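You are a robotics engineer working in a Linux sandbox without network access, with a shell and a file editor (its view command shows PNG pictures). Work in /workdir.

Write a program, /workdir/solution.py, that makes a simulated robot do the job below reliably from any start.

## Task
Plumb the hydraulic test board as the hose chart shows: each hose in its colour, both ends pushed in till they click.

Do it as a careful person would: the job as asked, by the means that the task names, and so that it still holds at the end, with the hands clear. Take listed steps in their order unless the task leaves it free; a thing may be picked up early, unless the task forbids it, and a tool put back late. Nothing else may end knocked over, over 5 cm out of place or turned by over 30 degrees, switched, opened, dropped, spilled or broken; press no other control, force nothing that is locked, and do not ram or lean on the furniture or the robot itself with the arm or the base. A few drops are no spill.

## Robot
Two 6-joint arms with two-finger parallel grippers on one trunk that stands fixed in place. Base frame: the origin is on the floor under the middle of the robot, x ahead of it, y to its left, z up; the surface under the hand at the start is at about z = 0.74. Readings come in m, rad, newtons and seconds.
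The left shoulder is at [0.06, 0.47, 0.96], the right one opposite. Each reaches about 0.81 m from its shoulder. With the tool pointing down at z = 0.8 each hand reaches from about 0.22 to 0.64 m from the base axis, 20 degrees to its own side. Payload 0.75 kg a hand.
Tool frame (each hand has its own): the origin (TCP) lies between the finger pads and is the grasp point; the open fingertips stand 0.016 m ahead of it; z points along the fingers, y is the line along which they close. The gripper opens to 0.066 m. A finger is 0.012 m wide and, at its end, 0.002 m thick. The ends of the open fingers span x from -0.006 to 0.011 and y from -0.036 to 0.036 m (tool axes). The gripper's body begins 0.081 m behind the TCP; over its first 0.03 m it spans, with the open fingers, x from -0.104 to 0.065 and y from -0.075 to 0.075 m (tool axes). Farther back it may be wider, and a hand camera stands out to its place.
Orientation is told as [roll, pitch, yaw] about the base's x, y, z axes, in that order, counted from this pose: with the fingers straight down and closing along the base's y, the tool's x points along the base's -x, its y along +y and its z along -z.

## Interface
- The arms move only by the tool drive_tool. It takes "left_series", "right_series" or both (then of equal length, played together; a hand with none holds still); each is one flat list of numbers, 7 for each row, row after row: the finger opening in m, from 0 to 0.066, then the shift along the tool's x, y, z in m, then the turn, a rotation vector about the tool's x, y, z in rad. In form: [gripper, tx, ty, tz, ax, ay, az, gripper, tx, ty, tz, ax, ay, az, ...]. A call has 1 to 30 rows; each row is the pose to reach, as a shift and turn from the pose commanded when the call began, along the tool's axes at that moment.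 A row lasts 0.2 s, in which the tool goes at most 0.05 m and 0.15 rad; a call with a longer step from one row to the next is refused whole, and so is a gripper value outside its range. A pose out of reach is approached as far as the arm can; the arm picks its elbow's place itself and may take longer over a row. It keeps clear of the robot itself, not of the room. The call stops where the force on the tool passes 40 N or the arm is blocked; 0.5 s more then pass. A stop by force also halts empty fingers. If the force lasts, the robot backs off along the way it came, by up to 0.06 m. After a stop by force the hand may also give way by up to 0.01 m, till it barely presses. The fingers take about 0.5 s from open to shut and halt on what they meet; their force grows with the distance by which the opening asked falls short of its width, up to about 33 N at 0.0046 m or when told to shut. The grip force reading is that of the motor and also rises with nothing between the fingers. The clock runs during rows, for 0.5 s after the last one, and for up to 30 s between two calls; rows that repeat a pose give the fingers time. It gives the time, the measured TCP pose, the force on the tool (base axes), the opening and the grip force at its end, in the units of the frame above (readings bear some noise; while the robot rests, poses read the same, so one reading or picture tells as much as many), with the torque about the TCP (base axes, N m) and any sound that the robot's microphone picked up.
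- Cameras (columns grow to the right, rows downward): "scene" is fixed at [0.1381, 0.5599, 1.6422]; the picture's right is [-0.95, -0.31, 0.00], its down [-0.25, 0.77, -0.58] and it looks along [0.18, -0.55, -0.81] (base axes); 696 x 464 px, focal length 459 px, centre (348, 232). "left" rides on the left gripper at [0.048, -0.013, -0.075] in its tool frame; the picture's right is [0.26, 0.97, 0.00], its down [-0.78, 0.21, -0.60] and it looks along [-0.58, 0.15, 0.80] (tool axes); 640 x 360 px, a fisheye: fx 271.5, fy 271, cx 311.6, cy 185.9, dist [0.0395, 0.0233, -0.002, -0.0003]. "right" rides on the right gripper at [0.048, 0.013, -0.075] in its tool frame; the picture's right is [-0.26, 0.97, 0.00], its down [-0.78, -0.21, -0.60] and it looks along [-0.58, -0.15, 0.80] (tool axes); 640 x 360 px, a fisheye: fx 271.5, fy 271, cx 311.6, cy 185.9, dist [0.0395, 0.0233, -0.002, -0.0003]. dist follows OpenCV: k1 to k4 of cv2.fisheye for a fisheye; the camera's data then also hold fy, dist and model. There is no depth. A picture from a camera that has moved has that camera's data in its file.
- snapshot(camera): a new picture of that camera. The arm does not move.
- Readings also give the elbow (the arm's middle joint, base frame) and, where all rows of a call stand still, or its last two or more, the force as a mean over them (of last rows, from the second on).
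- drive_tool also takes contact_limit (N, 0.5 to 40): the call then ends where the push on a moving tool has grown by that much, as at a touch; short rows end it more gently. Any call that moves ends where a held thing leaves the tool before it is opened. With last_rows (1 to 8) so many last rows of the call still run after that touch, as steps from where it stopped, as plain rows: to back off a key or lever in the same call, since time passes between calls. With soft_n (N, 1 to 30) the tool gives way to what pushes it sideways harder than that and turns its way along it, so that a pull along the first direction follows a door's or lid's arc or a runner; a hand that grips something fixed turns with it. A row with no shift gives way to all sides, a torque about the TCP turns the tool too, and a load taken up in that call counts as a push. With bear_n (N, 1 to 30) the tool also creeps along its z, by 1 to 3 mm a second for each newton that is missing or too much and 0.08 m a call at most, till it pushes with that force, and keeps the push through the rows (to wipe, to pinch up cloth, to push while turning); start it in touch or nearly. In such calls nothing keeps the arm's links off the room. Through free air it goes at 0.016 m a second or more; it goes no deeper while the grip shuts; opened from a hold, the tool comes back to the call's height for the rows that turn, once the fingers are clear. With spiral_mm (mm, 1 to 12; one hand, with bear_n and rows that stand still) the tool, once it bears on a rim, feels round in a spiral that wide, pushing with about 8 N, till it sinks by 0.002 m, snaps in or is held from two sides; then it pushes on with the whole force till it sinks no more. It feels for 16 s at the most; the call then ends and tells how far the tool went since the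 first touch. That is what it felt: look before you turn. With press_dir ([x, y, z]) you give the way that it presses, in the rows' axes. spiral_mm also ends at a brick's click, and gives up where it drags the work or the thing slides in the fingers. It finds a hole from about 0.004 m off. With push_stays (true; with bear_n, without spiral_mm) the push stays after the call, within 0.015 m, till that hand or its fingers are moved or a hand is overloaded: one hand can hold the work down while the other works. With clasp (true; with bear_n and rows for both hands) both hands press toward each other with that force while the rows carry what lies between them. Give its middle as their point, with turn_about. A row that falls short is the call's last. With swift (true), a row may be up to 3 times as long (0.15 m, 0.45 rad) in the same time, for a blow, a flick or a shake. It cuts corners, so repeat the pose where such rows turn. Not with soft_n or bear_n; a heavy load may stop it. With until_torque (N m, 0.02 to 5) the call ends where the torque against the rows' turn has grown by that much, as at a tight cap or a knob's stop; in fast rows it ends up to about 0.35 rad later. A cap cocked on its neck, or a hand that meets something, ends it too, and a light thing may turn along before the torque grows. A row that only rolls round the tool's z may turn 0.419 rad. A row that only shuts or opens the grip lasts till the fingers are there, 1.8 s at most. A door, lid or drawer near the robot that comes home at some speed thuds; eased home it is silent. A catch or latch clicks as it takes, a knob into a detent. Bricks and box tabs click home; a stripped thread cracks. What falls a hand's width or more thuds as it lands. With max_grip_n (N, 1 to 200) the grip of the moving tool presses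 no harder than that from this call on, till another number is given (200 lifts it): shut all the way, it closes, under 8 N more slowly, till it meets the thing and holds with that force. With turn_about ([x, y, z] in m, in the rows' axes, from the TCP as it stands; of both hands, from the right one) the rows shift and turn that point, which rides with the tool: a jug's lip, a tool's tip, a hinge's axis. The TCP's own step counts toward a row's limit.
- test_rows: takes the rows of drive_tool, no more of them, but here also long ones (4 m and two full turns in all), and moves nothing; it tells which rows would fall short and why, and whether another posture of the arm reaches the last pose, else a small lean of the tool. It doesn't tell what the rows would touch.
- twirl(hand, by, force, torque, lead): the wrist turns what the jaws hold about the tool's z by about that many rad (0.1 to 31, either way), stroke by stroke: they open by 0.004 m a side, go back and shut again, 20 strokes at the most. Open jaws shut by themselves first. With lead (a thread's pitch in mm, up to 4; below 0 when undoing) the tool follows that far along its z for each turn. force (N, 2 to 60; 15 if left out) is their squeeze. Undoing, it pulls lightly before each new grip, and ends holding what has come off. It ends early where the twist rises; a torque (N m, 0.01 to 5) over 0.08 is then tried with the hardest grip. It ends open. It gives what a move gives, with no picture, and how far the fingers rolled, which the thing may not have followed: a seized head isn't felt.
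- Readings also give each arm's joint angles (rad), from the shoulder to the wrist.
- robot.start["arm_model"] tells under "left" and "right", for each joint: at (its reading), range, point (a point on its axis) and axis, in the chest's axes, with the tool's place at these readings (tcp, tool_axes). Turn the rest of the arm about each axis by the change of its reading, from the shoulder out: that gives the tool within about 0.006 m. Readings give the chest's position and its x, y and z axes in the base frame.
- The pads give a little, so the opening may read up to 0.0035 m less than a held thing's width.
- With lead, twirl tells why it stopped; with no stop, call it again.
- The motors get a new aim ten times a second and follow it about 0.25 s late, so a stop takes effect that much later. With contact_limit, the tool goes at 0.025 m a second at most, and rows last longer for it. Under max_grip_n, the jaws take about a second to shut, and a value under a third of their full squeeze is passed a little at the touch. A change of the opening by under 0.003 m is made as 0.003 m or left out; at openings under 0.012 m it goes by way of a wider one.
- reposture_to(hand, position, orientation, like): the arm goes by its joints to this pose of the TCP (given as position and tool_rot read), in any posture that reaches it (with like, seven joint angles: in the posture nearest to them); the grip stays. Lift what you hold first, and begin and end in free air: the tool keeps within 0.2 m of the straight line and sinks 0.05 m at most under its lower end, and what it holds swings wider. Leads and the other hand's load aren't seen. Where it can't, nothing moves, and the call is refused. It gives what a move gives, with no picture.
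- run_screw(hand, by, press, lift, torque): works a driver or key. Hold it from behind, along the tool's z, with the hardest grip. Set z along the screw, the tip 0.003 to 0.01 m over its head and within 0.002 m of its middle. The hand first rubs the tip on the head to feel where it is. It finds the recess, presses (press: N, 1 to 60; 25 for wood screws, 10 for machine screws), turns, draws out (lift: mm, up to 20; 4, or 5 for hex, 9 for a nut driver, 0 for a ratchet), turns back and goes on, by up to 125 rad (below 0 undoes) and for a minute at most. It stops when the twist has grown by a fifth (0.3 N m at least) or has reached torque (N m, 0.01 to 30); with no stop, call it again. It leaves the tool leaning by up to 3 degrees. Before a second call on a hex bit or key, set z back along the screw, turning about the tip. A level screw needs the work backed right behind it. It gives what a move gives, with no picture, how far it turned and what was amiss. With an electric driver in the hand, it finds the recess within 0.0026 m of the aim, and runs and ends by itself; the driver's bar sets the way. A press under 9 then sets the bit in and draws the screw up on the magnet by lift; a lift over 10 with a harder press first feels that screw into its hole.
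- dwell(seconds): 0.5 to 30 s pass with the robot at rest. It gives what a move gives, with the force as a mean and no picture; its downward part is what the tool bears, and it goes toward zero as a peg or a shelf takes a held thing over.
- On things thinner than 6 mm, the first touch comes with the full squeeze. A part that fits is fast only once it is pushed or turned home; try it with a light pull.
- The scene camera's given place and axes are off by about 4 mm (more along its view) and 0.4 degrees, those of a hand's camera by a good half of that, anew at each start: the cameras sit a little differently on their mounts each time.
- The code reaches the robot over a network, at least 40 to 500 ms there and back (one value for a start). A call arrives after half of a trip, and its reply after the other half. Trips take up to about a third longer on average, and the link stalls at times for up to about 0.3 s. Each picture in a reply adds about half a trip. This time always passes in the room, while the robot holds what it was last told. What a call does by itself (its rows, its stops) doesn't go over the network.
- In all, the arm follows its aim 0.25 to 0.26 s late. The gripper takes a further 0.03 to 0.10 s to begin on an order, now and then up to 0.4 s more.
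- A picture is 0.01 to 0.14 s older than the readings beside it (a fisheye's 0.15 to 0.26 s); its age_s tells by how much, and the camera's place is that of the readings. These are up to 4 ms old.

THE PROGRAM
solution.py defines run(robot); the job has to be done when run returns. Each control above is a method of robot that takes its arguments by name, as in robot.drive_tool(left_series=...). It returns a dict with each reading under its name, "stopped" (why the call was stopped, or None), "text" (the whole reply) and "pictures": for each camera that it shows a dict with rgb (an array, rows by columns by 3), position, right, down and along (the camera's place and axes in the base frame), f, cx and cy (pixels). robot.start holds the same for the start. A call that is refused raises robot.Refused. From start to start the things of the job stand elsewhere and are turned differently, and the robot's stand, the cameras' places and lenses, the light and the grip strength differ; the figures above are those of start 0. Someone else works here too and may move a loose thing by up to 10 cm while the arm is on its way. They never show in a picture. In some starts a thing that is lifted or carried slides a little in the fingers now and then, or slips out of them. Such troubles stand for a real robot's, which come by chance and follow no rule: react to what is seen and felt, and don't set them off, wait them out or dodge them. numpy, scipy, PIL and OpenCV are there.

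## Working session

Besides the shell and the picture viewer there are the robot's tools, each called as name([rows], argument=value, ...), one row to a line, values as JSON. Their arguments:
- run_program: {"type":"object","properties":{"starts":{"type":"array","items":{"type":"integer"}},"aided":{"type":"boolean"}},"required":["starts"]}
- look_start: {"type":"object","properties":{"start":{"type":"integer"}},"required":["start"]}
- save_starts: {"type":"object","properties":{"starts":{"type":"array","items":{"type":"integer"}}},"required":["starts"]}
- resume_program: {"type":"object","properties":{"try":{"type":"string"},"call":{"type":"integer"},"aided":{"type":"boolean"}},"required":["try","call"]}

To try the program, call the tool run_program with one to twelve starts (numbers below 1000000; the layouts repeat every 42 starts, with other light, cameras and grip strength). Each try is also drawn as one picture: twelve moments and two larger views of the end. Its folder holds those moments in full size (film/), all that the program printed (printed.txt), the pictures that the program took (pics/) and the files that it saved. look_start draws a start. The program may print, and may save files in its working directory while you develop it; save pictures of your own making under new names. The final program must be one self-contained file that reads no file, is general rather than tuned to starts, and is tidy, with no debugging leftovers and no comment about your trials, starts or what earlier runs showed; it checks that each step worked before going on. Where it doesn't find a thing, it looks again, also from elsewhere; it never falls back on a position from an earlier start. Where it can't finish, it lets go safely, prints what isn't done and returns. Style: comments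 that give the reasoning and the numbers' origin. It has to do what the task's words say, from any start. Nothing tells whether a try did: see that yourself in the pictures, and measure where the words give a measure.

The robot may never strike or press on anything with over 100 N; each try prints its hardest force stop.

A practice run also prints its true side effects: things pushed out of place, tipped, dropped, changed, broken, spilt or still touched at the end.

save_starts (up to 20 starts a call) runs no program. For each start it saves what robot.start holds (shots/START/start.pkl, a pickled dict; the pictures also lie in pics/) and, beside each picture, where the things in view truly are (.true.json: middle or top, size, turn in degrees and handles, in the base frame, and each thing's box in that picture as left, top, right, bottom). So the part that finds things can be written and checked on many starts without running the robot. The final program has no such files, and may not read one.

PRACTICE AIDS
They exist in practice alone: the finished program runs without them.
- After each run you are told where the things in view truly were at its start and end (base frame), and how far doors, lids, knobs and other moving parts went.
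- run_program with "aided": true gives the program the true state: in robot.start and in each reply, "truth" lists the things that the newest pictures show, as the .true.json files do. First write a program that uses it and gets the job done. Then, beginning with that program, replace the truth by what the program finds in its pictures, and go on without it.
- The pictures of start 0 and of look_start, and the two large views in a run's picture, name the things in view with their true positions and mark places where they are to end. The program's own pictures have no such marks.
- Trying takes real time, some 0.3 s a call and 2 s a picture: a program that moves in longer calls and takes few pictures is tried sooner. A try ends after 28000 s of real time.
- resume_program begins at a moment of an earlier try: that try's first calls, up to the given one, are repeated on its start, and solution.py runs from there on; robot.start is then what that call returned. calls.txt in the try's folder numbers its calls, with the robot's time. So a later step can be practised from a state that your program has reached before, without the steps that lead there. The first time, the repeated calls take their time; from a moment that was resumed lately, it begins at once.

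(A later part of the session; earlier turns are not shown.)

View /workdir/v/m0.png

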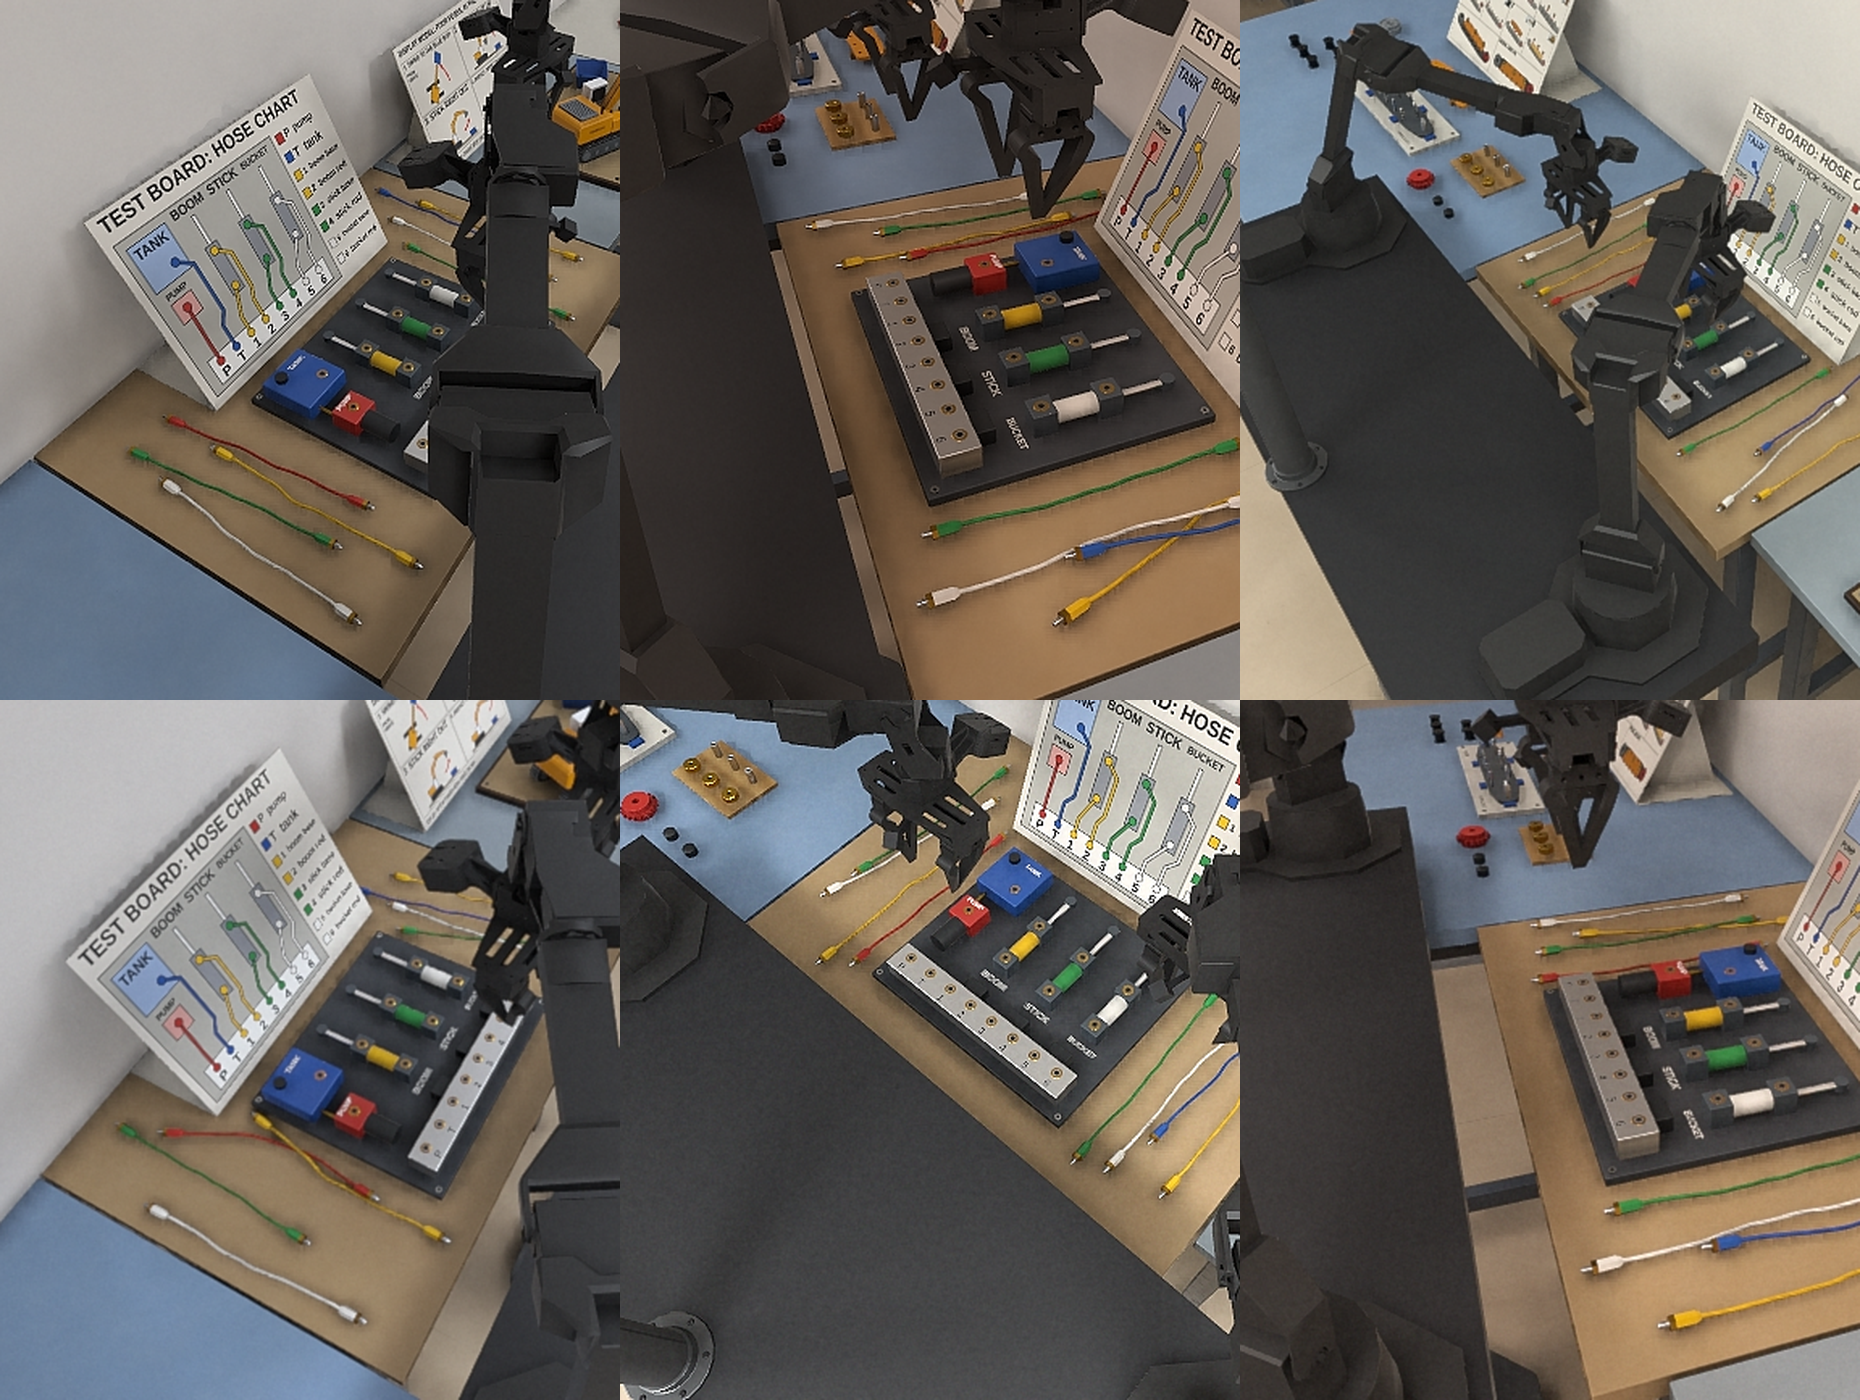

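View /workdir/v/m1.png

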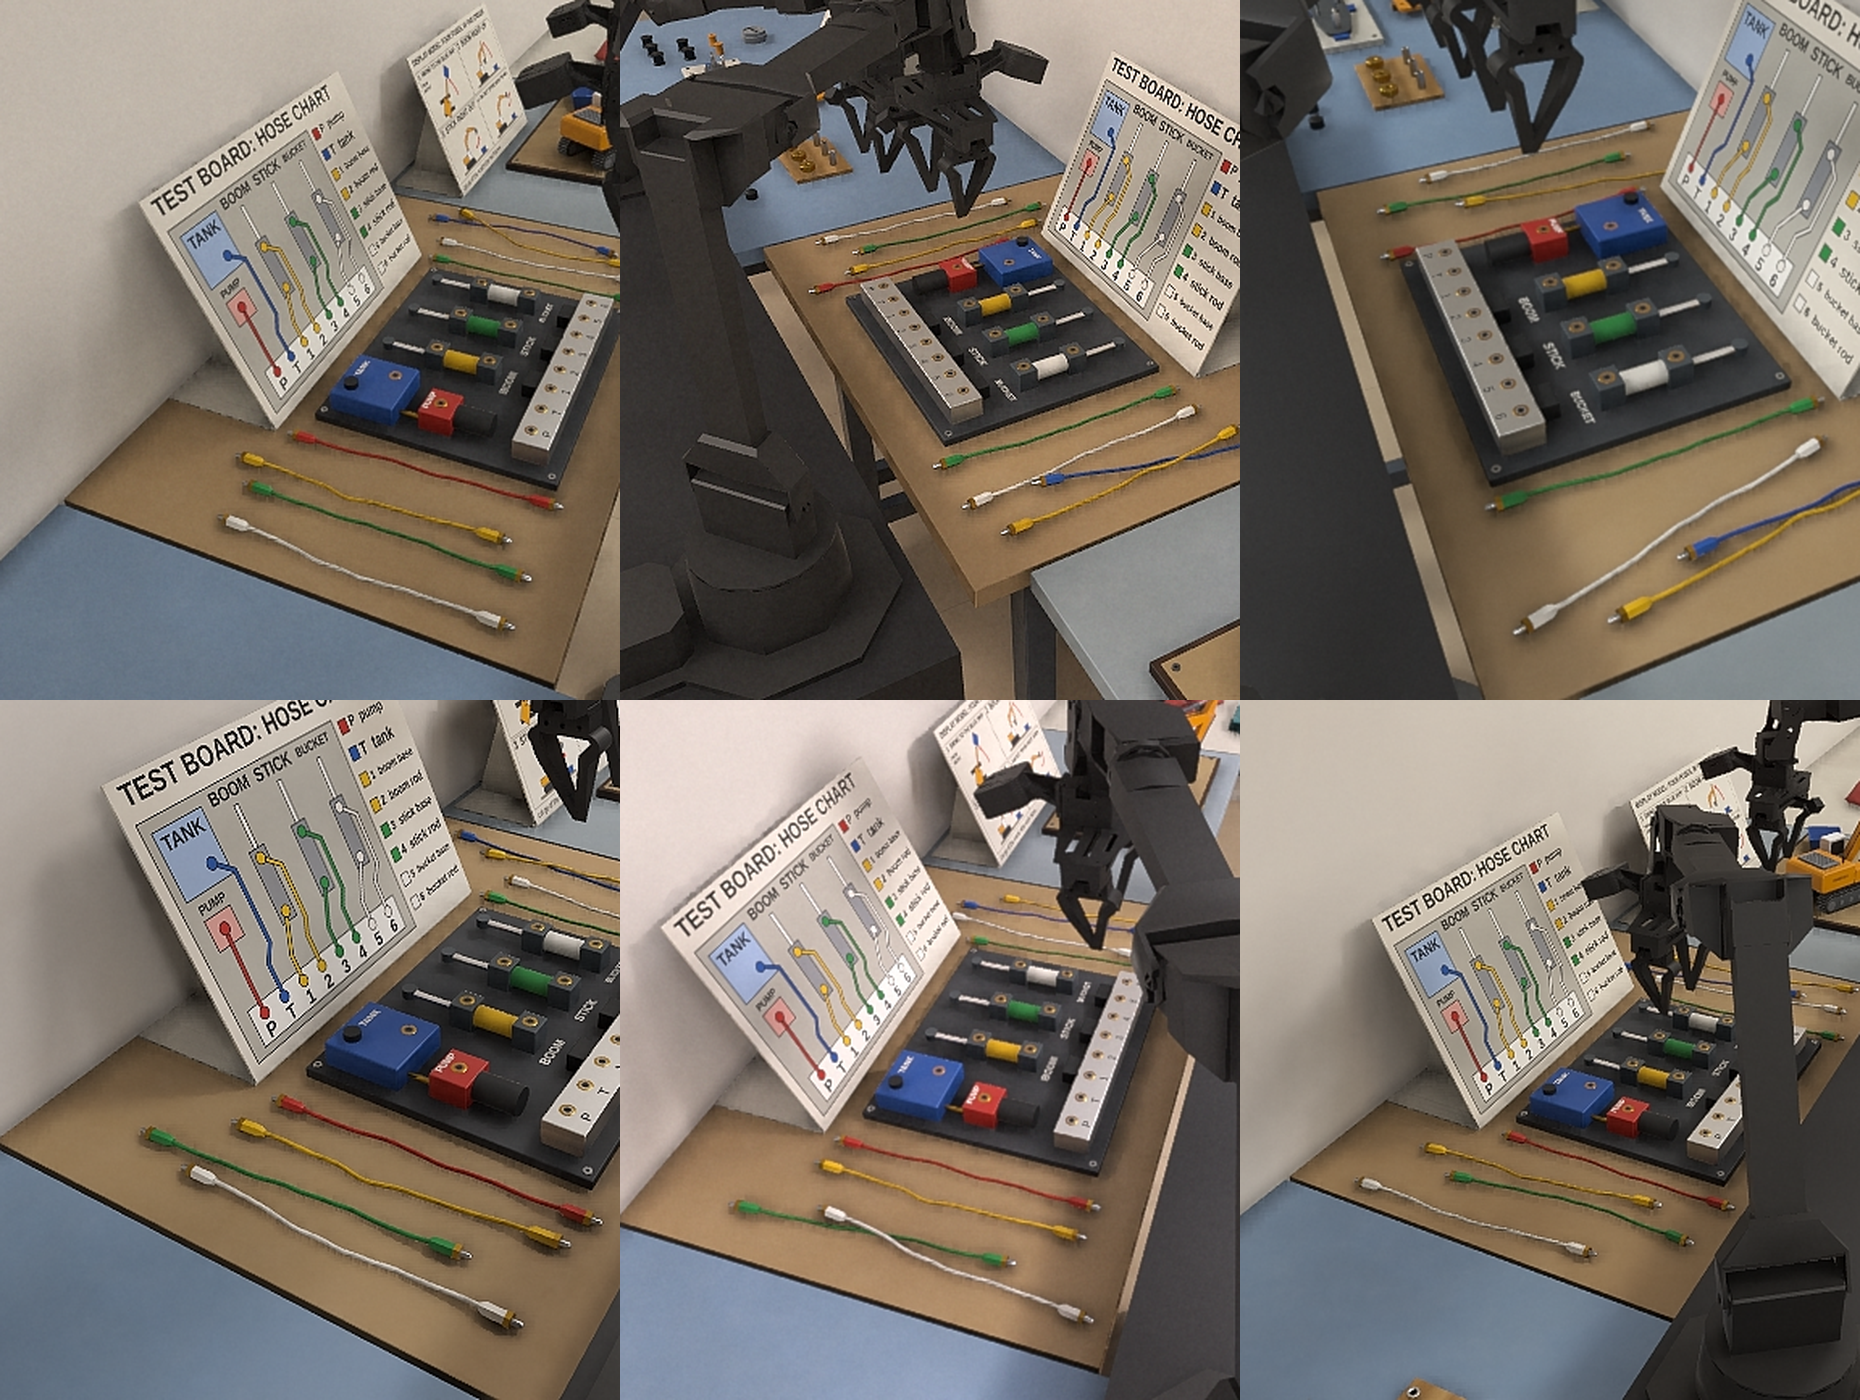

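```bash
cd /workdir; python3 -c "
import pickle,json,numpy as np
np.set_printoptions(precision=3,suppress=True,linewidth=200)
for s in range(20):
    d=pickle.load(open(f'shots/{s}/start.pkl','rb'))
    p=d['pictures']
    print(s,'L',d['left_position'],d['left_tool_rot'],'R',d['right_position'],d['right_tool_rot'],'sh',d['arm_model']['left']['point'][1],d['arm_model']['right']['point'][1],d['chest position'])
    print('   scene',p['scene']['position'],p['scene']['f'],p['scene']['rgb'].shape,'L',p['left']['f'],p['left']['cx'],p['left']['cy'],p['left']['rgb'].shape,'R',p['right']['f'],p['right']['cx'],p['right']['cy'])
    T={}
    for c in ['scene','left','right']:
        for t in json.load(open(f'shots/{s}/pics/000_{c}.true.json'))['things']:
            T[(t['name'],tuple(t['centre']))]=t
    print('   ',[(k[0].split()[0][0],k[1][:2],k[1][2]) for k in sorted(T,key=lambda k:k[1][1]) if 'end' in k[0]], set(k[0] for k in T if 'hose' not in k[0]))
" | cut -c1-700
```

```text
0 L [0.3438, 0.0769, 1.0149] [0.014, 0.01, -0.005] R [0.3465, -0.2332, 1.0823] [-0.011, 0.012, 0.002] sh [0.06, 0.47, 0.0] [0.06, -0.47, 0.0] [-0.0001, 0.0001, 0.96]
   scene [0.138 0.56  1.642] 458.9 (464, 696, 3) L 271.5 311.6 185.9 (360, 640, 3) R 271.5 311.6 185.9
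    [('y', (0.27, -0.341), 0.746), ('y', (0.562, -0.337), 0.746), ('b', (0.558, -0.289), 0.746), ('b', (0.265, -0.282), 0.746), ('r', (0.249, 0.219), 0.746), ('r', (0.542, 0.225), 0.746), ('y', (0.253, 0.259), 0.746), ('y', (0.546, 0.267), 0.746), ('g', (0.606, 0.278), 0.746), ('g', (0.315, 0.306), 0.746)] set()
1 L [0.2855, 0.0382, 1.036] [0.015, 0.008, -0.005] R [0.4187, -0.3089, 1.0099] [-0.005, 0.012, 0.004] sh [0.06, 0.47, 0.0] [0.06, -0.47, 0.0] [0.0, -0.0001, 0.9602]
   scene [0.046 0.545 1.551] 457.5 (464, 696, 3) L 271.5 311.6 185.9 (360, 640, 3) R 271.5 311.6 185.9
    [('y', (0.346, -0.37), 0.746), ('y', (0.639, -0.367), 0.746), ('b', (0.726, -0.361), 0.746), ('b', (0.434, -0.337), 0.746), ('r', (0.382, 0.191), 0.746), ('r', (0.673, 0.217), 0.746), ('y', (0.583, 0.222), 0.746), ('y', (0.29, 0.224), 0.746), ('g', (0.385, 0.253), 0.746), ('g', (0.677, 0.279), 0.746)] set()
2 L [0.3372, 0.1033, 1.0076] [0.016, 0.012, -0.003] R [0.3566, -0.2174, 1.0679] [-0.01, 0.01, 0.003] sh [0.06, 0.47, 0.0] [0.06, -0.47, 0.0] [0.0001, -0.0, 0.96]
   scene [ 0.164 -0.77   1.389] 562.0 (464, 696, 3) L 271.5 311.6 185.9 (360, 640, 3) R 271.5 311.6 185.9
    [('y', (0.332, -0.366), 0.746), ('b', (0.657, -0.345), 0.746), ('b', (0.367, -0.314), 0.746), ('y', (0.611, -0.279), 0.746), ('r', (0.346, 0.195), 0.746), ('r', (0.638, 0.204), 0.746), ('y', (0.266, 0.207), 0.746), ('y', (0.559, 0.21), 0.746), ('g', (0.62, 0.25), 0.746), ('g', (0.328, 0.264), 0.746)] set()
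3 L [0.3408, 0.0905, 0.9672] [0.014, 0.009, -0.004] R [0.3464, -0.2331, 1.043] [-0.009, 0.011, 0.002] sh [0.06, 0.47, 0.0] [0.06, -0.47, 0.0] [-0.0, -0.0002, 0.9599]
   scene [-0.269 -1.081  2.031] 637.4 (464, 696, 3) L 271.5 311.6 185.9 (360, 640, 3) R 271.5 311.6 185.9
    [('y', (0.357, -0.385), 0.746), ('y', (0.65, -0.381), 0.746), ('b', (0.415, -0.315), 0.746), ('b', (0.706, -0.28), 0.746), ('r', (0.314, 0.174), 0.746), ('r', (0.606, 0.174), 0.746), ('y', (0.311, 0.209), 0.746), ('y', (0.603, 0.224), 0.746), ('g', (0.299, 0.246), 0.746), ('g', (0.592, 0.262), 0.746)] set()
4 L [0.2647, 0.1157, 1.0873] [0.014, 0.007, -0.001] R [0.274, -0.0912, 1.0766] [-0.012, 0.007, 0.005] sh [0.06, 0.47, 0.0] [0.06, -0.47, 0.0] [0.0001, -0.0001, 0.9599]
   scene [0.14  0.534 1.685] 469.4 (464, 696, 3) L 271.5 311.6 185.9 (360, 640, 3) R 271.5 311.6 185.9
    [('y', (0.346, -0.279), 0.746), ('b', (0.39, -0.234), 0.746), ('y', (0.635, -0.233), 0.746), ('b', (0.677, -0.177), 0.746), ('y', (0.579, 0.252), 0.746), ('r', (0.396, 0.275), 0.746), ('y', (0.289, 0.282), 0.746), ('r', (0.677, 0.324), 0.746), ('g', (0.735, 0.349), 0.746), ('g', (0.443, 0.364), 0.746)] set()
5 L [0.3284, 0.1279, 1.0088] [0.012, 0.013, -0.003] R [0.3682, -0.1961, 1.0001] [-0.01, 0.01, 0.003] sh [0.06, 0.47, 0.0] [0.06, -0.47, 0.0] [0.0001, 0.0, 0.9599]
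   scene [ 0.005 -0.34   1.669] 472.4 (464, 696, 3) L 271.5 311.6 185.9 (360, 640, 3) R 271.5 311.6 185.9
    [('y', (0.578, -0.275), 0.746), ('y', (0.286, -0.264), 0.746), ('b', (0.623, -0.226), 0.746), ('b', (0.331, -0.211), 0.746), ('r', (0.264, 0.274), 0.746), ('r', (0.556, 0.274), 0.746), ('y', (0.526, 0.308), 0.746), ('y', (0.233, 0.312), 0.746), ('g', (0.665, 0.37), 0.746), ('g', (0.373, 0.392), 0.746)] set()
6 L [0.3484, 0.0513, 0.9941] [0.016, 0.011, -0.003] R [0.3078, -0.1736, 1.0871] [-0.013, 0.009, 0.004] sh [0.06, 0.47, 0.0] [0.06, -0.47, 0.0] [0.0, -0.0001, 0.96]
   scene [ 0.196 -0.82   1.363] 554.8 (464, 696, 3) L 271.5 311.6 185.9 (360, 640, 3) R 271.5 311.6 185.9
    [('y', (0.62, -0.384), 0.746), ('y', (0.327, -0.381), 0.746), ('b', (0.679, -0.333), 0.746), ('b', (0.387, -0.314), 0.746), ('r', (0.314, 0.174), 0.746), ('r', (0.606, 0.174), 0.746), ('y', (0.677, 0.228), 0.746), ('g', (0.33, 0.244), 0.746), ('g', (0.623, 0.247), 0.746), ('y', (0.389, 0.276), 0.746)] set()
7 L [0.2822, 0.0593, 1.0488] [0.014, 0.009, -0.005] R [0.3391, -0.2428, 1.0142] [-0.007, 0.009, 0.005] sh [0.06, 0.47, 0.0] [0.06, -0.47, 0.0] [-0.0, -0.0, 0.96]
   scene [0.186 0.733 1.408] 502.0 (464, 696, 3) L 271.5 311.6 185.9 (360, 640, 3) R 271.5 311.6 185.9
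    [('y', (0.622, -0.396), 0.746), ('b', (0.656, -0.363), 0.746), ('b', (0.369, -0.362), 0.746), ('y', (0.343, -0.336), 0.746), ('r', (0.31, 0.162), 0.746), ('r', (0.602, 0.174), 0.746), ('y', (0.346, 0.224), 0.746), ('y', (0.638, 0.227), 0.746), ('g', (0.314, 0.26), 0.746), ('g', (0.606, 0.26), 0.746)] set()
8 L [0.3518, 0.013, 0.995] [0.016, 0.01, -0.006] R [0.3406, -0.2416, 1.061] [-0.009, 0.011, 0.004] sh [0.06, 0.47, 0.0] [0.06, -0.47, 0.0] [0.0002, -0.0001, 0.9602]
   scene [-0.015 -1.122  1.549] 637.4 (464, 696, 3) L 271.5 311.6 185.9 (360, 640, 3) R 271.5 311.6 185.9
    [('b', (0.667, -0.441), 0.746), ('y', (0.319, -0.42), 0.746), ('y', (0.611, -0.404), 0.746), ('b', (0.382, -0.373), 0.746), ('r', (0.577, 0.127), 0.746), ('r', (0.285, 0.134), 0.746), ('y', (0.346, 0.159), 0.746), ('y', (0.639, 0.159), 0.746), ('g', (0.67, 0.205), 0.746), ('g', (0.377, 0.208), 0.746)] set()
9 L [0.3365, 0.1062, 1.0273] [0.012, 0.009, -0.004] R [0.3151, -0.1593, 1.0925] [-0.012, 0.009, 0.003] sh [0.06, 0.47, 0.0] [0.06, -0.47, 0.0] [0.0, -0.0001, 0.9598]
   scene [ 0.167 -0.743  1.397] 610.2 (464, 696, 3) L 271.5 311.6 185.9 (360, 640, 3) R 271.5 311.6 185.9
    [('y', (0.316, -0.329), 0.746), ('b', (0.388, -0.299), 0.746), ('y', (0.606, -0.293), 0.746), ('b', (0.68, -0.279), 0.746), ('r', (0.257, 0.217), 0.746), ('r', (0.549, 0.225), 0.746), ('y', (0.652, 0.25), 0.746), ('y', (0.362, 0.286), 0.746), ('g', (0.272, 0.312), 0.746), ('g', (0.564, 0.312), 0.746)] set()
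10 L [0.3222, 0.1436, 1.0569] [0.012, 0.011, -0.003] R [0.3361, -0.1076, 0.9965] [-0.014, 0.005, 0.003] sh [0.06, 0.47, 0.0] [0.06, -0.47, 0.0] [-0.0, 0.0, 0.9601]
   scene [0.068 0.802 1.363] 610.5 (464, 696, 3) L 271.5 311.6 185.9 (360, 640, 3) R 271.5 311.6 185.9
    [('y', (0.318, -0.275), 0.746), ('b', (0.668, -0.273), 0.746), ('y', (0.609, -0.245), 0.746), ('b', (0.377, -0.242), 0.746), ('r', (0.25, 0.273), 0.746), ('r', (0.542, 0.283), 0.746), ('y', (0.262, 0.307), 0.746), ('y', (0.554, 0.326), 0.746), ('g', (0.325, 0.356), 0.746), ('g', (0.617, 0.376), 0.746)] set()
11 L [0.2798, 0.068, 1.0555] [0.014, 0.01, -0.004] R [0.3307, -0.2556, 1.0758] [-0.009, 0.011, 0.003] sh [0.06, 0.47, 0.0] [0.06, -0.47, 0.0] [0.0, 0.0, 0.9601]
   scene [0.132 0.681 1.493] 491.0 (464, 696, 3) L 271.5 311.6 185.9 (360, 640, 3) R 271.5 311.6 185.9
    [('y', (0.255, -0.37), 0.746), ('y', (0.547, -0.36), 0.746), ('b', (0.315, -0.336), 0.746), ('b', (0.608, -0.324), 0.746), ('r', (0.552, 0.18), 0.746), ('r', (0.259, 0.181), 0.746), ('y', (0.556, 0.218), 0.746), ('y', (0.264, 0.222), 0.746), ('g', (0.325, 0.274), 0.746), ('g', (0.616, 0.296), 0.746)] set()
12 L [0.3422, 0.0848, 0.9668] [0.016, 0.011, -0.003] R [0.3462, -0.2332, 1.0182] [-0.011, 0.011, 0.004] sh [0.06, 0.47, 0.0] [0.06, -0.47, 0.0] [-0.0, 0.0001, 0.9598]
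   scene [-0.12   1.014  1.547] 637.4 (464, 696, 3) L 271.5 311.6 185.9 (360, 640, 3) R 271.5 311.6 185.9
    [('y', (0.273, -0.386), 0.746), ('y', (0.564, -0.359), 0.746), ('b', (0.344, -0.333), 0.746), ('b', (0.635, -0.301), 0.746), ('r', (0.537, 0.17), 0.746), ('r', (0.244, 0.174), 0.746), ('y', (0.323, 0.208), 0.746), ('y', (0.614, 0.235), 0.746), ('g', (0.262, 0.246), 0.746), ('g', (0.552, 0.266), 0.746)] set()
13 L [0.3394, 0.094, 1.0288] [0.013, 0.011, -0.005] R [0.3409, -0.2416, 1.0773] [-0.009, 0.01, 0.002] sh [0.06, 0.47, 0.0] [0.06, -0.47, 0.0] [-0.0002, 0.0001, 0.9601]
   scene [-0.204 -0.822  2.3  ] 637.4 (464, 696, 3) L 271.5 311.6 185.9 (360, 640, 3) R 271.5 311.6 185.9
    [('b', (0.655, -0.374), 0.746), ('y', (0.585, -0.356), 0.746), ('y', (0.293, -0.35), 0.746), ('b', (0.364, -0.34), 0.746), ('r', (0.264, 0.174), 0.746), ('r', (0.556, 0.174), 0.746), ('y', (0.545, 0.206), 0.746), ('y', (0.253, 0.207), 0.746), ('g', (0.274, 0.252), 0.746), ('g', (0.566, 0.257), 0.746)] set()
14 L [0.3685, 0.1949, 1.0115] [0.009, 0.012, -0.004] R [0.3909, -0.1429, 0.9673] [-0.012, 0.013, 0.004] sh [0.06, 0.47, 0.0] [0.06, -0.47, 0.0] [0.0001, -0.0001, 0.96]
   scene [0.15  0.814 1.396] 558.6 (464, 696, 3) L 271.5 311.6 185.9 (360, 640, 3) R 271.5 311.6 185.9
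    [('y', (0.571, -0.272), 0.746), ('b', (0.377, -0.268), 0.746), ('y', (0.281, -0.239), 0.746), ('b', (0.666, -0.232), 0.746), ('r', (0.372, 0.283), 0.746), ('y', (0.295, 0.299), 0.746), ('r', (0.663, 0.311), 0.746), ('g', (0.616, 0.315), 0.748), ('y', (0.586, 0.32), 0.746), ('g', (0.325, 0.331), 0.746)] set()
15 L [0.3296, 0.1257, 1.0406] [0.012, 0.01, -0.004] R [0.3503, -0.2263, 1.0283] [-0.009, 0.014, 0.003] sh [0.06, 0.47, 0.0] [0.06, -0.47, 0.0] [-0.0001, 0.0, 0.9601]
   scene [0.002 0.844 1.812] 637.4 (464, 696, 3) L 271.5 311.6 185.9 (360, 640, 3) R 271.5 311.6 185.9
    [('y', (0.6, -0.343), 0.746), ('y', (0.31, -0.309), 0.746), ('b', (0.25, -0.291), 0.746), ('b', (0.543, -0.283), 0.746), ('g', (0.547, 0.2), 0.746), ('r', (0.264, 0.224), 0.746), ('r', (0.556, 0.224), 0.746), ('y', (0.364, 0.256), 0.746), ('g', (0.285, 0.319), 0.746), ('y', (0.641, 0.348), 0.746)] set()
16 L [0.3502, 0.0301, 1.0046] [0.012, 0.01, -0.007] R [0.4387, -0.4019, 1.0767] [-0.002, 0.014, 0.002] sh [0.06, 0.47, 0.0] [0.06, -0.47, 0.0] [0.0, -0.0001, 0.9599]
   scene [0.013 1.027 1.387] 637.4 (464, 696, 3) L 271.5 311.6 185.9 (360, 640, 3) R 271.5 311.6 185.9
    [('y', (0.349, -0.438), 0.746), ('y', (0.641, -0.417), 0.746), ('b', (0.713, -0.377), 0.746), ('b', (0.421, -0.374), 0.746), ('r', (0.305, 0.13), 0.746), ('r', (0.597, 0.133), 0.746), ('g', (0.401, 0.148), 0.746), ('g', (0.694, 0.154), 0.746), ('y', (0.32, 0.164), 0.746), ('y', (0.612, 0.169), 0.746)] set()
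17 L [0.3464, 0.0609, 0.9668] [0.014, 0.011, -0.006] R [0.336, -0.247, 1.0184] [-0.007, 0.011, 0.003] sh [0.06, 0.47, 0.0] [0.06, -0.47, 0.0] [0.0001, -0.0, 0.9601]
   scene [ 0.217 -0.772  1.458] 585.7 (464, 696, 3) L 271.5 311.6 185.9 (360, 640, 3) R 271.5 311.6 185.9
    [('y', (0.679, -0.453), 0.746), ('b', (0.76, -0.389), 0.746), ('y', (0.411, -0.363), 0.746), ('b', (0.477, -0.343), 0.746), ('r', (0.364, 0.174), 0.746), ('r', (0.656, 0.174), 0.746), ('y', (0.442, 0.2), 0.746), ('y', (0.732, 0.238), 0.746), ('g', (0.37, 0.245), 0.746), ('g', (0.662, 0.252), 0.746)] set()
18 L [0.2778, 0.078, 1.0633] [0.014, 0.007, -0.003] R [0.3658, -0.1991, 1.004] [-0.009, 0.012, 0.003] sh [0.06, 0.47, 0.0] [0.06, -0.47, 0.0] [-0.0001, -0.0001, 0.96]
   scene [0.16  0.776 1.382] 511.8 (464, 696, 3) L 271.5 311.6 185.9 (360, 640, 3) R 271.5 311.6 185.9
    [('y', (0.345, -0.341), 0.746), ('y', (0.635, -0.301), 0.746), ('b', (0.243, -0.286), 0.746), ('b', (0.536, -0.274), 0.746), ('r', (0.545, 0.217), 0.746), ('r', (0.252, 0.222), 0.746), ('y', (0.371, 0.241), 0.746), ('g', (0.305, 0.286), 0.746), ('y', (0.66, 0.29), 0.746), ('g', (0.597, 0.297), 0.746)] set()
19 L [0.3495, 0.0428, 0.9995] [0.016, 0.011, -0.003] R [0.357, -0.2159, 0.9997] [-0.011, 0.01, 0.004] sh [0.06, 0.47, 0.0] [0.06, -0.47, 0.0] [-0.0002, -0.0001, 0.9601]
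   scene [-0.426  0.713  2.226] 637.4 (464, 696, 3) L 271.5 311.6 185.9 (360, 640, 3) R 271.5 311.6 185.9
    [('y', (0.265, -0.389), 0.746), ('y', (0.557, -0.376), 0.746), ('b', (0.274, -0.336), 0.746), ('b', (0.566, -0.329), 0.746), ('r', (0.334, 0.167), 0.746), ('g', (0.243, 0.177), 0.747), ('r', (0.622, 0.211), 0.746), ('y', (0.364, 0.236), 0.746), ('g', (0.524, 0.247), 0.747), ('y', (0.656, 0.26), 0.746)] set()
```

look_start(start=2)

```text
t: 0.0
left_position: [0.3372, 0.1033, 1.0076]
left_tool_rot: [0.016, 0.012, -0.003]
left_ft_force: [0.5, 0.5, 0.2]
left_torque: [-0.07, -0.06, -0.01]
left_gripper_width: 0.0661
left_grip_force: 0.1
left_joint angles: [0.923, 0.37, 0.0, 1.237, 0.0, 1.553, 0.92]
left_elbow: [0.159, 0.3389, 1.2181]
right_position: [0.3566, -0.2174, 1.0679]
right_tool_rot: [-0.01, 0.01, 0.003]
right_ft_force: [0.3, -0.4, 0.5]
right_torque: [-0.03, -0.02, -0.02]
right_gripper_width: 0.0661
right_grip_force: 0.0
right_joint angles: [0.707, 0.113, 0.0, 1.403, 0.0, 1.641, 0.702]
right_elbow: [0.131, -0.41, 1.2511]
chest position: [0.0001, -0.0, 0.96]
chest axes: [[1.0, 0.0, 0.0], [0.0, 1.0, 0.0], [0.0, 0.0, 1.0]]
pictures: runs/002_start2/pics/000_scene.png, runs/002_start2/pics/000_right.png, runs/002_start2/pics/000_left.png
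```

```bash
mkdir -p /workdir/dev && cd /workdir && cat > dev/base0.py <<'EOF'
import time, pickle, os
import numpy as np
from scipy.spatial.transform import Rotation as Rot
np.set_printoptions(precision=4, suppress=True, linewidth=200)
R0 = np.diag([-1., 1., -1.])
def rpy2R(r): return Rot.from_euler('xyz', r).as_matrix() @ R0
def R2rpy(R): return Rot.from_matrix(R @ R0).as_euler('xyz')
def rv(R): return Rot.from_matrix(R).as_rotvec()
def ex(v): return Rot.from_rotvec(v).as_matrix()
def unit(v): v=np.asarray(v,float); return v/np.linalg.norm(v)
class Bot:
    def __init__(s, robot):
        s.r = robot; s.last = robot.start; s.n = 0
        s.g = {h: min(0.066,s.last[h+'_gripper_width']) for h in ('left','right')}
        s.cmd = {h: s.pose(h) for h in ('left','right')}
        s.log=[]
    def pose(s, h):
        return np.array(s.last[h+'_position']), rpy2R(s.last[h+'_tool_rot'])
    def keep(s, rep, tag=''):
        s.n += 1
        if 'left_position' in rep: s.last = rep
        s.log.append((tag,rep))
        return rep
    def save(s):
        pickle.dump(s.log, open('log.pkl','wb'))
    def move(s, h, p=None, R=None, g=None, v=0.04, w=0.12, hold=1, tag='', **kw):
        p0, Rc = s.cmd[h]
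        p = p0 if p is None else np.asarray(p, float); R = Rc if R is None else R
        if g is not None: s.g[h] = g
        d = Rc.T @ (p - p0); a = rv(Rc.T @ R)
        n = int(max(1, np.ceil(np.linalg.norm(d)/v), np.ceil(np.linalg.norm(a)/w)))
        rows = []
        for i in list(range(1, n+1)) + [n]*hold:
            rows += [s.g[h], *(d*i/n), *(a*i/n)]
        t=time.time()
        rep = s.r.drive_tool(**{h+'_series': [float(x) for x in rows]}, **kw)
        s.keep(rep,tag); s.cmd[h] = (p, R)
        pm,Rm=s.pose(h)
        print(s.n,tag,h,'t',rep['t'],'real %.1f'%(time.time()-t),'err',(pm-p)*1000,np.degrees(rv(Rm@R.T)),'F',rep[h+'_ft_force'],'w',rep[h+'_gripper_width'],'stop',rep['stopped'],list(rep['pictures']))
        return rep
    def snap(s,c,tag=''):
        t=time.time()
        rep=s.keep(s.r.snapshot(camera=c),tag); print(s.n,'snap',c,'real %.1f'%(time.time()-t)); return rep
CAM={'left':np.array([0.048,-0.013,-0.075]),'right':np.array([0.048,0.013,-0.075])}
def pitchR(p,yaw=0): return rpy2R([0,np.radians(p),np.radians(yaw)])
EOF
cat > dev/e1.py <<'EOF'
def run(robot):
    b=Bot(robot)
    b.keep(robot.start,'start')
    print(dir(robot))
    rep=b.move('right',[0.35,-0.40,1.0],pitchR(0))
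    print(rep['text'])
    rep=b.move('left',[0.36,0.05,0.97],pitchR(20))
    print(rep['text'])
    rep=b.snap('scene'); print(rep['text'])
    for p,pit,yaw in [([0.33,0.05,0.92],30,0),([0.33,0.10,0.86],30,0),([0.33,-0.03,0.86],30,0),([0.42,0.10,0.86],20,0),([0.42,-0.03,0.86],15,0),([0.32,0.0,0.88],0,-45),([0.32,0.1,0.88],0,-90),([0.28,0.25,0.82],20,0),([0.28,0.24,0.78],0,0)]:
        rep=b.move('left',p,pitchR(pit,yaw))
        if 'left' not in rep['pictures']: b.snap('left')
    b.save()
EOF
cat dev/base0.py dev/e1.py > solution.py
```

```text
(no output)
```

run_program(starts=[0], aided=true)

```text
start 0: the program ran to its end; ended at 29 s after 21 calls; force stops 0; side effects: none; picture: runs/003_start0/film.png
truly, at the start (base frame, m): red hose middle [0.396, 0.22, 0.743]; red hose end middle [0.249, 0.219, 0.746], turned -89.0 degrees; red hose end middle [0.542, 0.225, 0.746], turned -89.0 degrees; blue hose middle [0.411, -0.287, 0.743]; blue hose end middle [0.265, -0.282, 0.746], turned -91.0 degrees; blue hose end middle [0.558, -0.289, 0.746], turned -91.0 degrees; yellow hose middle [0.399, 0.265, 0.743]; yellow hose end middle [0.253, 0.259, 0.746], turned -89.0 degrees; yellow hose end middle [0.546, 0.267, 0.746], turned -88.0 degrees; yellow hose middle [0.416, -0.337, 0.743]; yellow hose end middle [0.27, -0.341, 0.746], turned -89.0 degrees; yellow hose end middle [0.562, -0.337, 0.746], turned -89.0 degrees; green hose middle [0.461, 0.29, 0.743]; green hose end middle [0.315, 0.306, 0.746], turned -96.0 degrees; green hose end middle [0.606, 0.278, 0.746], turned -96.0 degrees; green hose middle [0.379, -0.196, 0.743]
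truly, at the end (base frame, m): red hose middle [0.396, 0.22, 0.743]; red hose end middle [0.249, 0.219, 0.746], turned -89.0 degrees; red hose end middle [0.542, 0.225, 0.746], turned -89.0 degrees; blue hose middle [0.411, -0.287, 0.743]; blue hose end middle [0.265, -0.282, 0.746], turned -91.0 degrees; blue hose end middle [0.558, -0.289, 0.746], turned -91.0 degrees; yellow hose middle [0.399, 0.265, 0.743]; yellow hose end middle [0.253, 0.259, 0.746], turned -89.0 degrees; yellow hose end middle [0.546, 0.267, 0.746], turned -88.0 degrees; yellow hose middle [0.416, -0.337, 0.743]; yellow hose end middle [0.27, -0.341, 0.746], turned -89.0 degrees; yellow hose end middle [0.562, -0.337, 0.746], turned -89.0 degrees; green hose middle [0.461, 0.29, 0.743]; green hose end middle [0.315, 0.306, 0.746], turned -96.0 degrees; green hose end middle [0.606, 0.278, 0.746], turned -96.0 degrees; green hose middle [0.379, -0.196, 0.743]
[10.7, 2.4, 2.8]
right_torque: [-0.15, 0.26, 0.01]
right_gripper_width: 0.0661
right_grip_force: 0.0
right_joint angles: [0.232, -0.171, 0.0, 1.969, 0.009, 1.354, 0.227]
right_elbow: [0.0671, -0.4679, 1.266]
right joints allow a turn about the tool's z of: [2.793, -3.142]
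chest position: [-0.0001, 0.0001, 0.96]
chest axes: [[1.0, 0.0, 0.0], [0.0, 1.0, 0.0], [0.0, 0.0, 1.0]]
3  left t 3.6 real 1.3 err [-0.6 -0.3  2.7] [-0.1079 -0.1182 -0.1328] F [-15.2, 16.5, -6.0] w 0.0661 stop None []
t: 3.6
left_position: [0.3594, 0.0497, 0.9727]
left_tool_rot: [-0.002, 0.347, -0.003]
left_ft_force: [-15.2, 16.5, -6.0]
left_torque: [-0.12, -0.31, 0.08]
left_gripper_width: 0.0661
left_grip_force: 0.1
left_joint angles: [0.852, 0.826, 0.0, 0.609, 0.278, 1.929, 0.916]
left_elbow: [0.2321, 0.2739, 1.1199]
right_position: [0.349, -0.4003, 0.9987]
right_tool_rot: [0.006, 0.01, 0.003]
right_ft_force: [9.7, 2.4, 0.7]
right_torque: [-0.13, 0.19, 0.0]
right_gripper_width: 0.0661
right_grip_force: 0.0
right_joint angles: [0.232, -0.173, 0.0, 1.97, 0.009, 1.354, 0.227]
right_elbow: [0.0671, -0.4679, 1.266]
left joints allow a turn about the tool's z of: [3.84, -2.094]
chest position: [-0.0001, 0.0001, 0.96]
chest axes: [[1.0, 0.0, 0.0], [0.0, 1.0, 0.0], [0.0, 0.0, 1.0]]
4 snap scene real 1.4
taken
5  left t 5.8 real 1.2 err [ 0.7 -1.  -5.1] [0.4957 0.082  0.1142] F [3.3, -3.4, -1.7] w 0.0661 stop None []
6 snap left real 1.7
7  left t 7.8 real 1.3 err [ 1.2 -0.5 -8.5] [0.7357 0.8868 0.2521] F [14.4, -14.1, -4.3] w 0.0661 stop None []
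8 snap left real 1.7
9  left t 10.2 real 1.4 err [ 4.1 24.6 29.8] [-1.9107 -1.8017  0.5432] F [-14.3, 18.2, 14.7] w 0.0661 stop None []
10 snap left real 2.1
11  left t 12.8 real 1.9 err [-0.1 27.2 -7.8] [-0.0028  0.7984  0.4011] F [17.6, -13.6, -2.4] w 0.0661 stop None []
12 snap left real 1.9
13  left t 15.1 real 1.9 err [-1.  71.3  0.6] [0.1078 2.2461 0.0828] F [-0.3, 0.1, 1.6] w 0.0661 stop None []
14 snap left real 1.9
15  left t 18.3 real 2.5 err [-1.3 70.1 -4.5] [0.722  2.271  0.3867] F [9.5, -13.6, -2.9] w 0.0661 stop None []
16 snap left real 2.1
17  left t 21.4 real 2.5 err [-2.3 69.5 -1.2] [0.2806 2.0062 0.3371] F [6.6, -7.8, -5.0] w 0.0661 stop None []
18 snap left real 2.6
19  left t 25.9 real 3.3 err [-2.4 67.2  2.3] [-0.7389  2.0053 -0.2854] F [8.4, -3.9, -4.5] w 0.0661 stop None []
20 snap left real 1.7
21  left t 28.2 real 1.1 err [-3.6 68.5  3.2] [-0.6342  2.0041  0.2402] F [5.6, -3.2, -3.0] w 0.0661 stop None []
22 snap left real 1.8
```

```bash
cd /workdir; ls -R runs/003_start0 | head -70; head -30 runs/003_start0/printed.txt; cat runs/003_start0/calls.txt | cut -c1-200 | head -30
```

```text
runs/003_start0:
calls.txt
film
film.png
log.pkl
pics
printed.txt
solution.py

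runs/003_start0/film:
00_0s.png
01_4s.png
02_4s.png
03_10s.png
04_10s.png
05_16s.png
06_16s.png
07_21s.png
08_21s.png
09_28s.png
10_28s.png
11_29s.png

runs/003_start0/pics:
000_left.json
000_left.png
000_right.json
000_right.png
000_scene.json
000_scene.png
003_scene.json
003_scene.png
005_left.json
005_left.png
007_left.json
007_left.png
010_left.json
010_left.png
012_left.json
012_left.png
014_left.json
014_left.png
017_left.json
017_left.png
020_left.json
020_left.png
022_left.json
022_left.png
025_left.json
025_left.png
['Refused', '__class__', '__delattr__', '__dict__', '__dir__', '__doc__', '__eq__', '__firstlineno__', '__format__', '__ge__', '__getattr__', '__getattribute__', '__getstate__', '__gt__', '__hash__', '__init__', '__init_subclass__', '__le__', '__lt__', '__module__', '__ne__', '__new__', '__reduce__', '__reduce_ex__', '__repr__', '__setattr__', '__sizeof__', '__static_attributes__', '__str__', '__subclasshook__', '__weakref__', '_answer', '_n', 'start']
2  right t 2.0 real 1.4 err [-0.5 -0.2 -1.4] [0.3427 0.6881 0.1698] F [10.7, 2.4, 2.8] w 0.0661 stop None []
t: 2.0
left_position: [0.3435, 0.0772, 1.0153]
left_tool_rot: [0.016, 0.01, -0.005]
left_ft_force: [-3.3, 4.4, -1.8]
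left_torque: [-0.12, 0.04, 0.0]
left_gripper_width: 0.0661
left_grip_force: 0.1
left_joint angles: [0.946, 0.469, 0.0, 1.054, 0.0, 1.637, 0.939]
left_elbow: [0.1699, 0.317, 1.2008]
right_position: [0.3495, -0.4002, 0.9986]
right_tool_rot: [0.006, 0.012, 0.003]
right_ft_force: [10.7, 2.4, 2.8]
right_torque: [-0.15, 0.26, 0.01]
right_gripper_width: 0.0661
right_grip_force: 0.0
right_joint angles: [0.232, -0.171, 0.0, 1.969, 0.009, 1.354, 0.227]
right_elbow: [0.0671, -0.4679, 1.266]
right joints allow a turn about the tool's z of: [2.793, -3.142]
chest position: [-0.0001, 0.0001, 0.96]
chest axes: [[1.0, 0.0, 0.0], [0.0, 1.0, 0.0], [0.0, 0.0, 1.0]]
3  left t 3.6 real 1.3 err [-0.6 -0.3  2.7] [-0.1079 -0.1182 -0.1328] F [-15.2, 16.5, -6.0] w 0.0661 stop None []
t: 3.6
left_position: [0.3594, 0.0497, 0.9727]
left_tool_rot: [-0.002, 0.347, -0.003]
left_ft_force: [-15.2, 16.5, -6.0]
left_torque: [-0.12, -0.31, 0.08]
left_gripper_width: 0.0661
left_grip_force: 0.1
1 2.0 s drive_tool
2 3.6 s drive_tool
3 4.1 s snapshot
4 5.8 s drive_tool
5 6.1 s snapshot
6 7.8 s drive_tool
7 8.2 s snapshot
8 10.2 s drive_tool
9 10.6 s snapshot
10 12.8 s drive_tool
11 13.2 s snapshot
12 15.1 s drive_tool
13 15.5 s snapshot
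14 18.3 s drive_tool
15 18.7 s snapshot
16 21.4 s drive_tool
17 21.8 s snapshot
18 25.9 s drive_tool
19 26.3 s snapshot
20 28.2 s drive_tool
21 28.6 s snapshot
```

View /workdir/runs/003_start0/film.png

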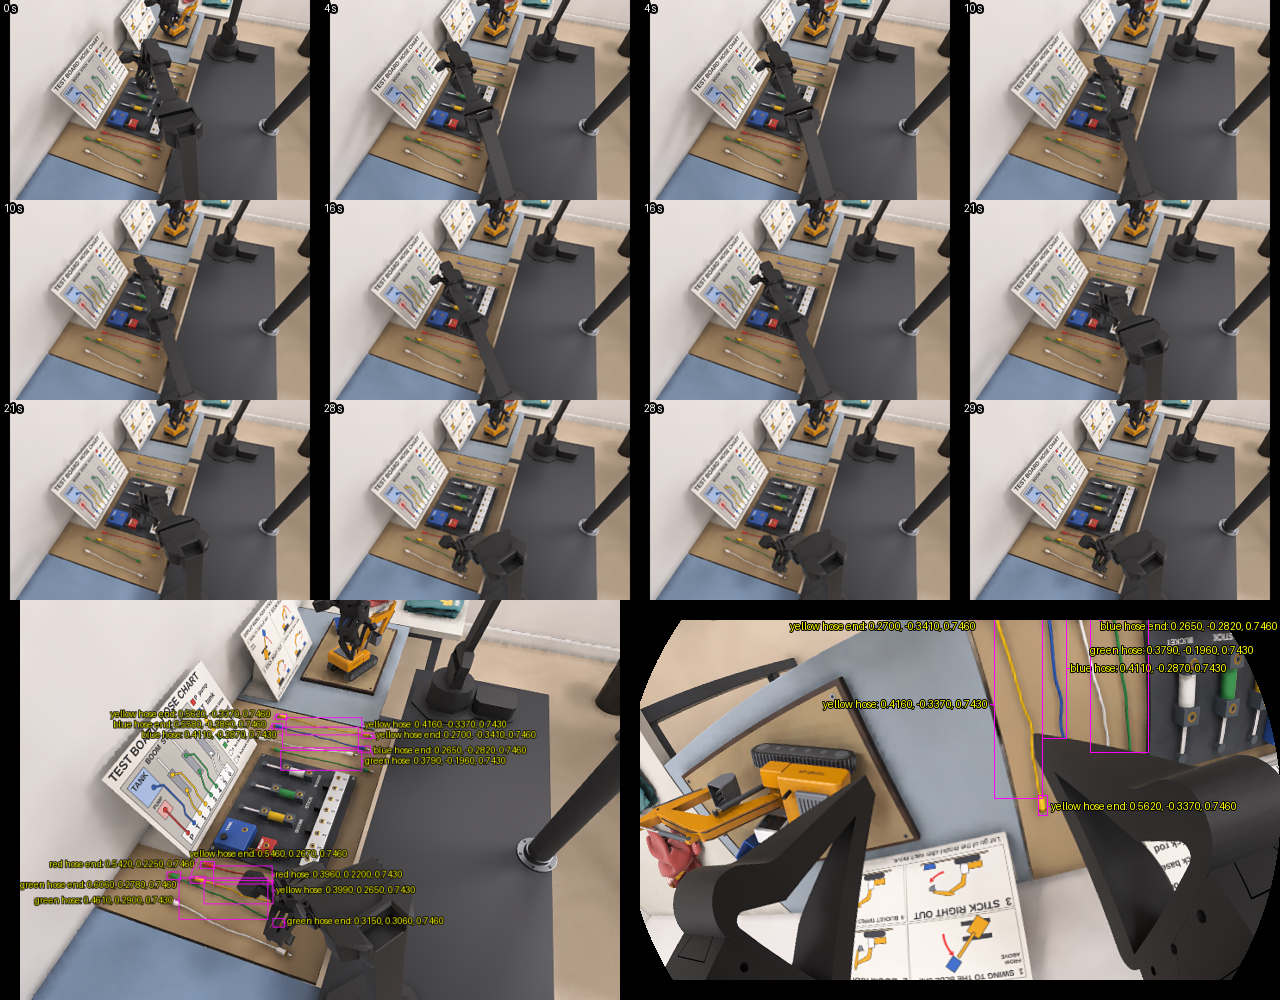

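```bash
cd /workdir; cat > dev/mont.py <<'EOF'
import sys
from PIL import Image, ImageDraw
def mont(files,out,cols=2,scale=1.5,crop=None):
    ims=[]
    for f in files:
        im=Image.open(f).convert('RGB') if isinstance(f,str) else Image.fromarray(f)
        if crop: im=im.crop(crop)
        im=im.resize((int(im.width*scale),int(im.height*scale)),Image.LANCZOS)
        if isinstance(f,str): ImageDraw.Draw(im).text((4,4),f.split('/')[-1],fill=(255,255,0))
        ims.append(im)
    w=max(i.width for i in ims);h=max(i.height for i in ims)
    W=Image.new('RGB',(w*cols,h*((len(ims)+cols-1)//cols)))
    for k,i in enumerate(ims): W.paste(i,((k%cols)*w,(k//cols)*h))
    W.save(out)
if __name__=='__main__':
    mont(sys.argv[4:],sys.argv[1],int(sys.argv[2]),float(sys.argv[3]))
EOF
P=runs/003_start0/pics; python3 dev/mont.py v/a.png 2 1.5 $P/005_left.png $P/007_left.png $P/012_left.png $P/020_left.png $P/022_left.png $P/025_left.png
```

```text
(no output)
```

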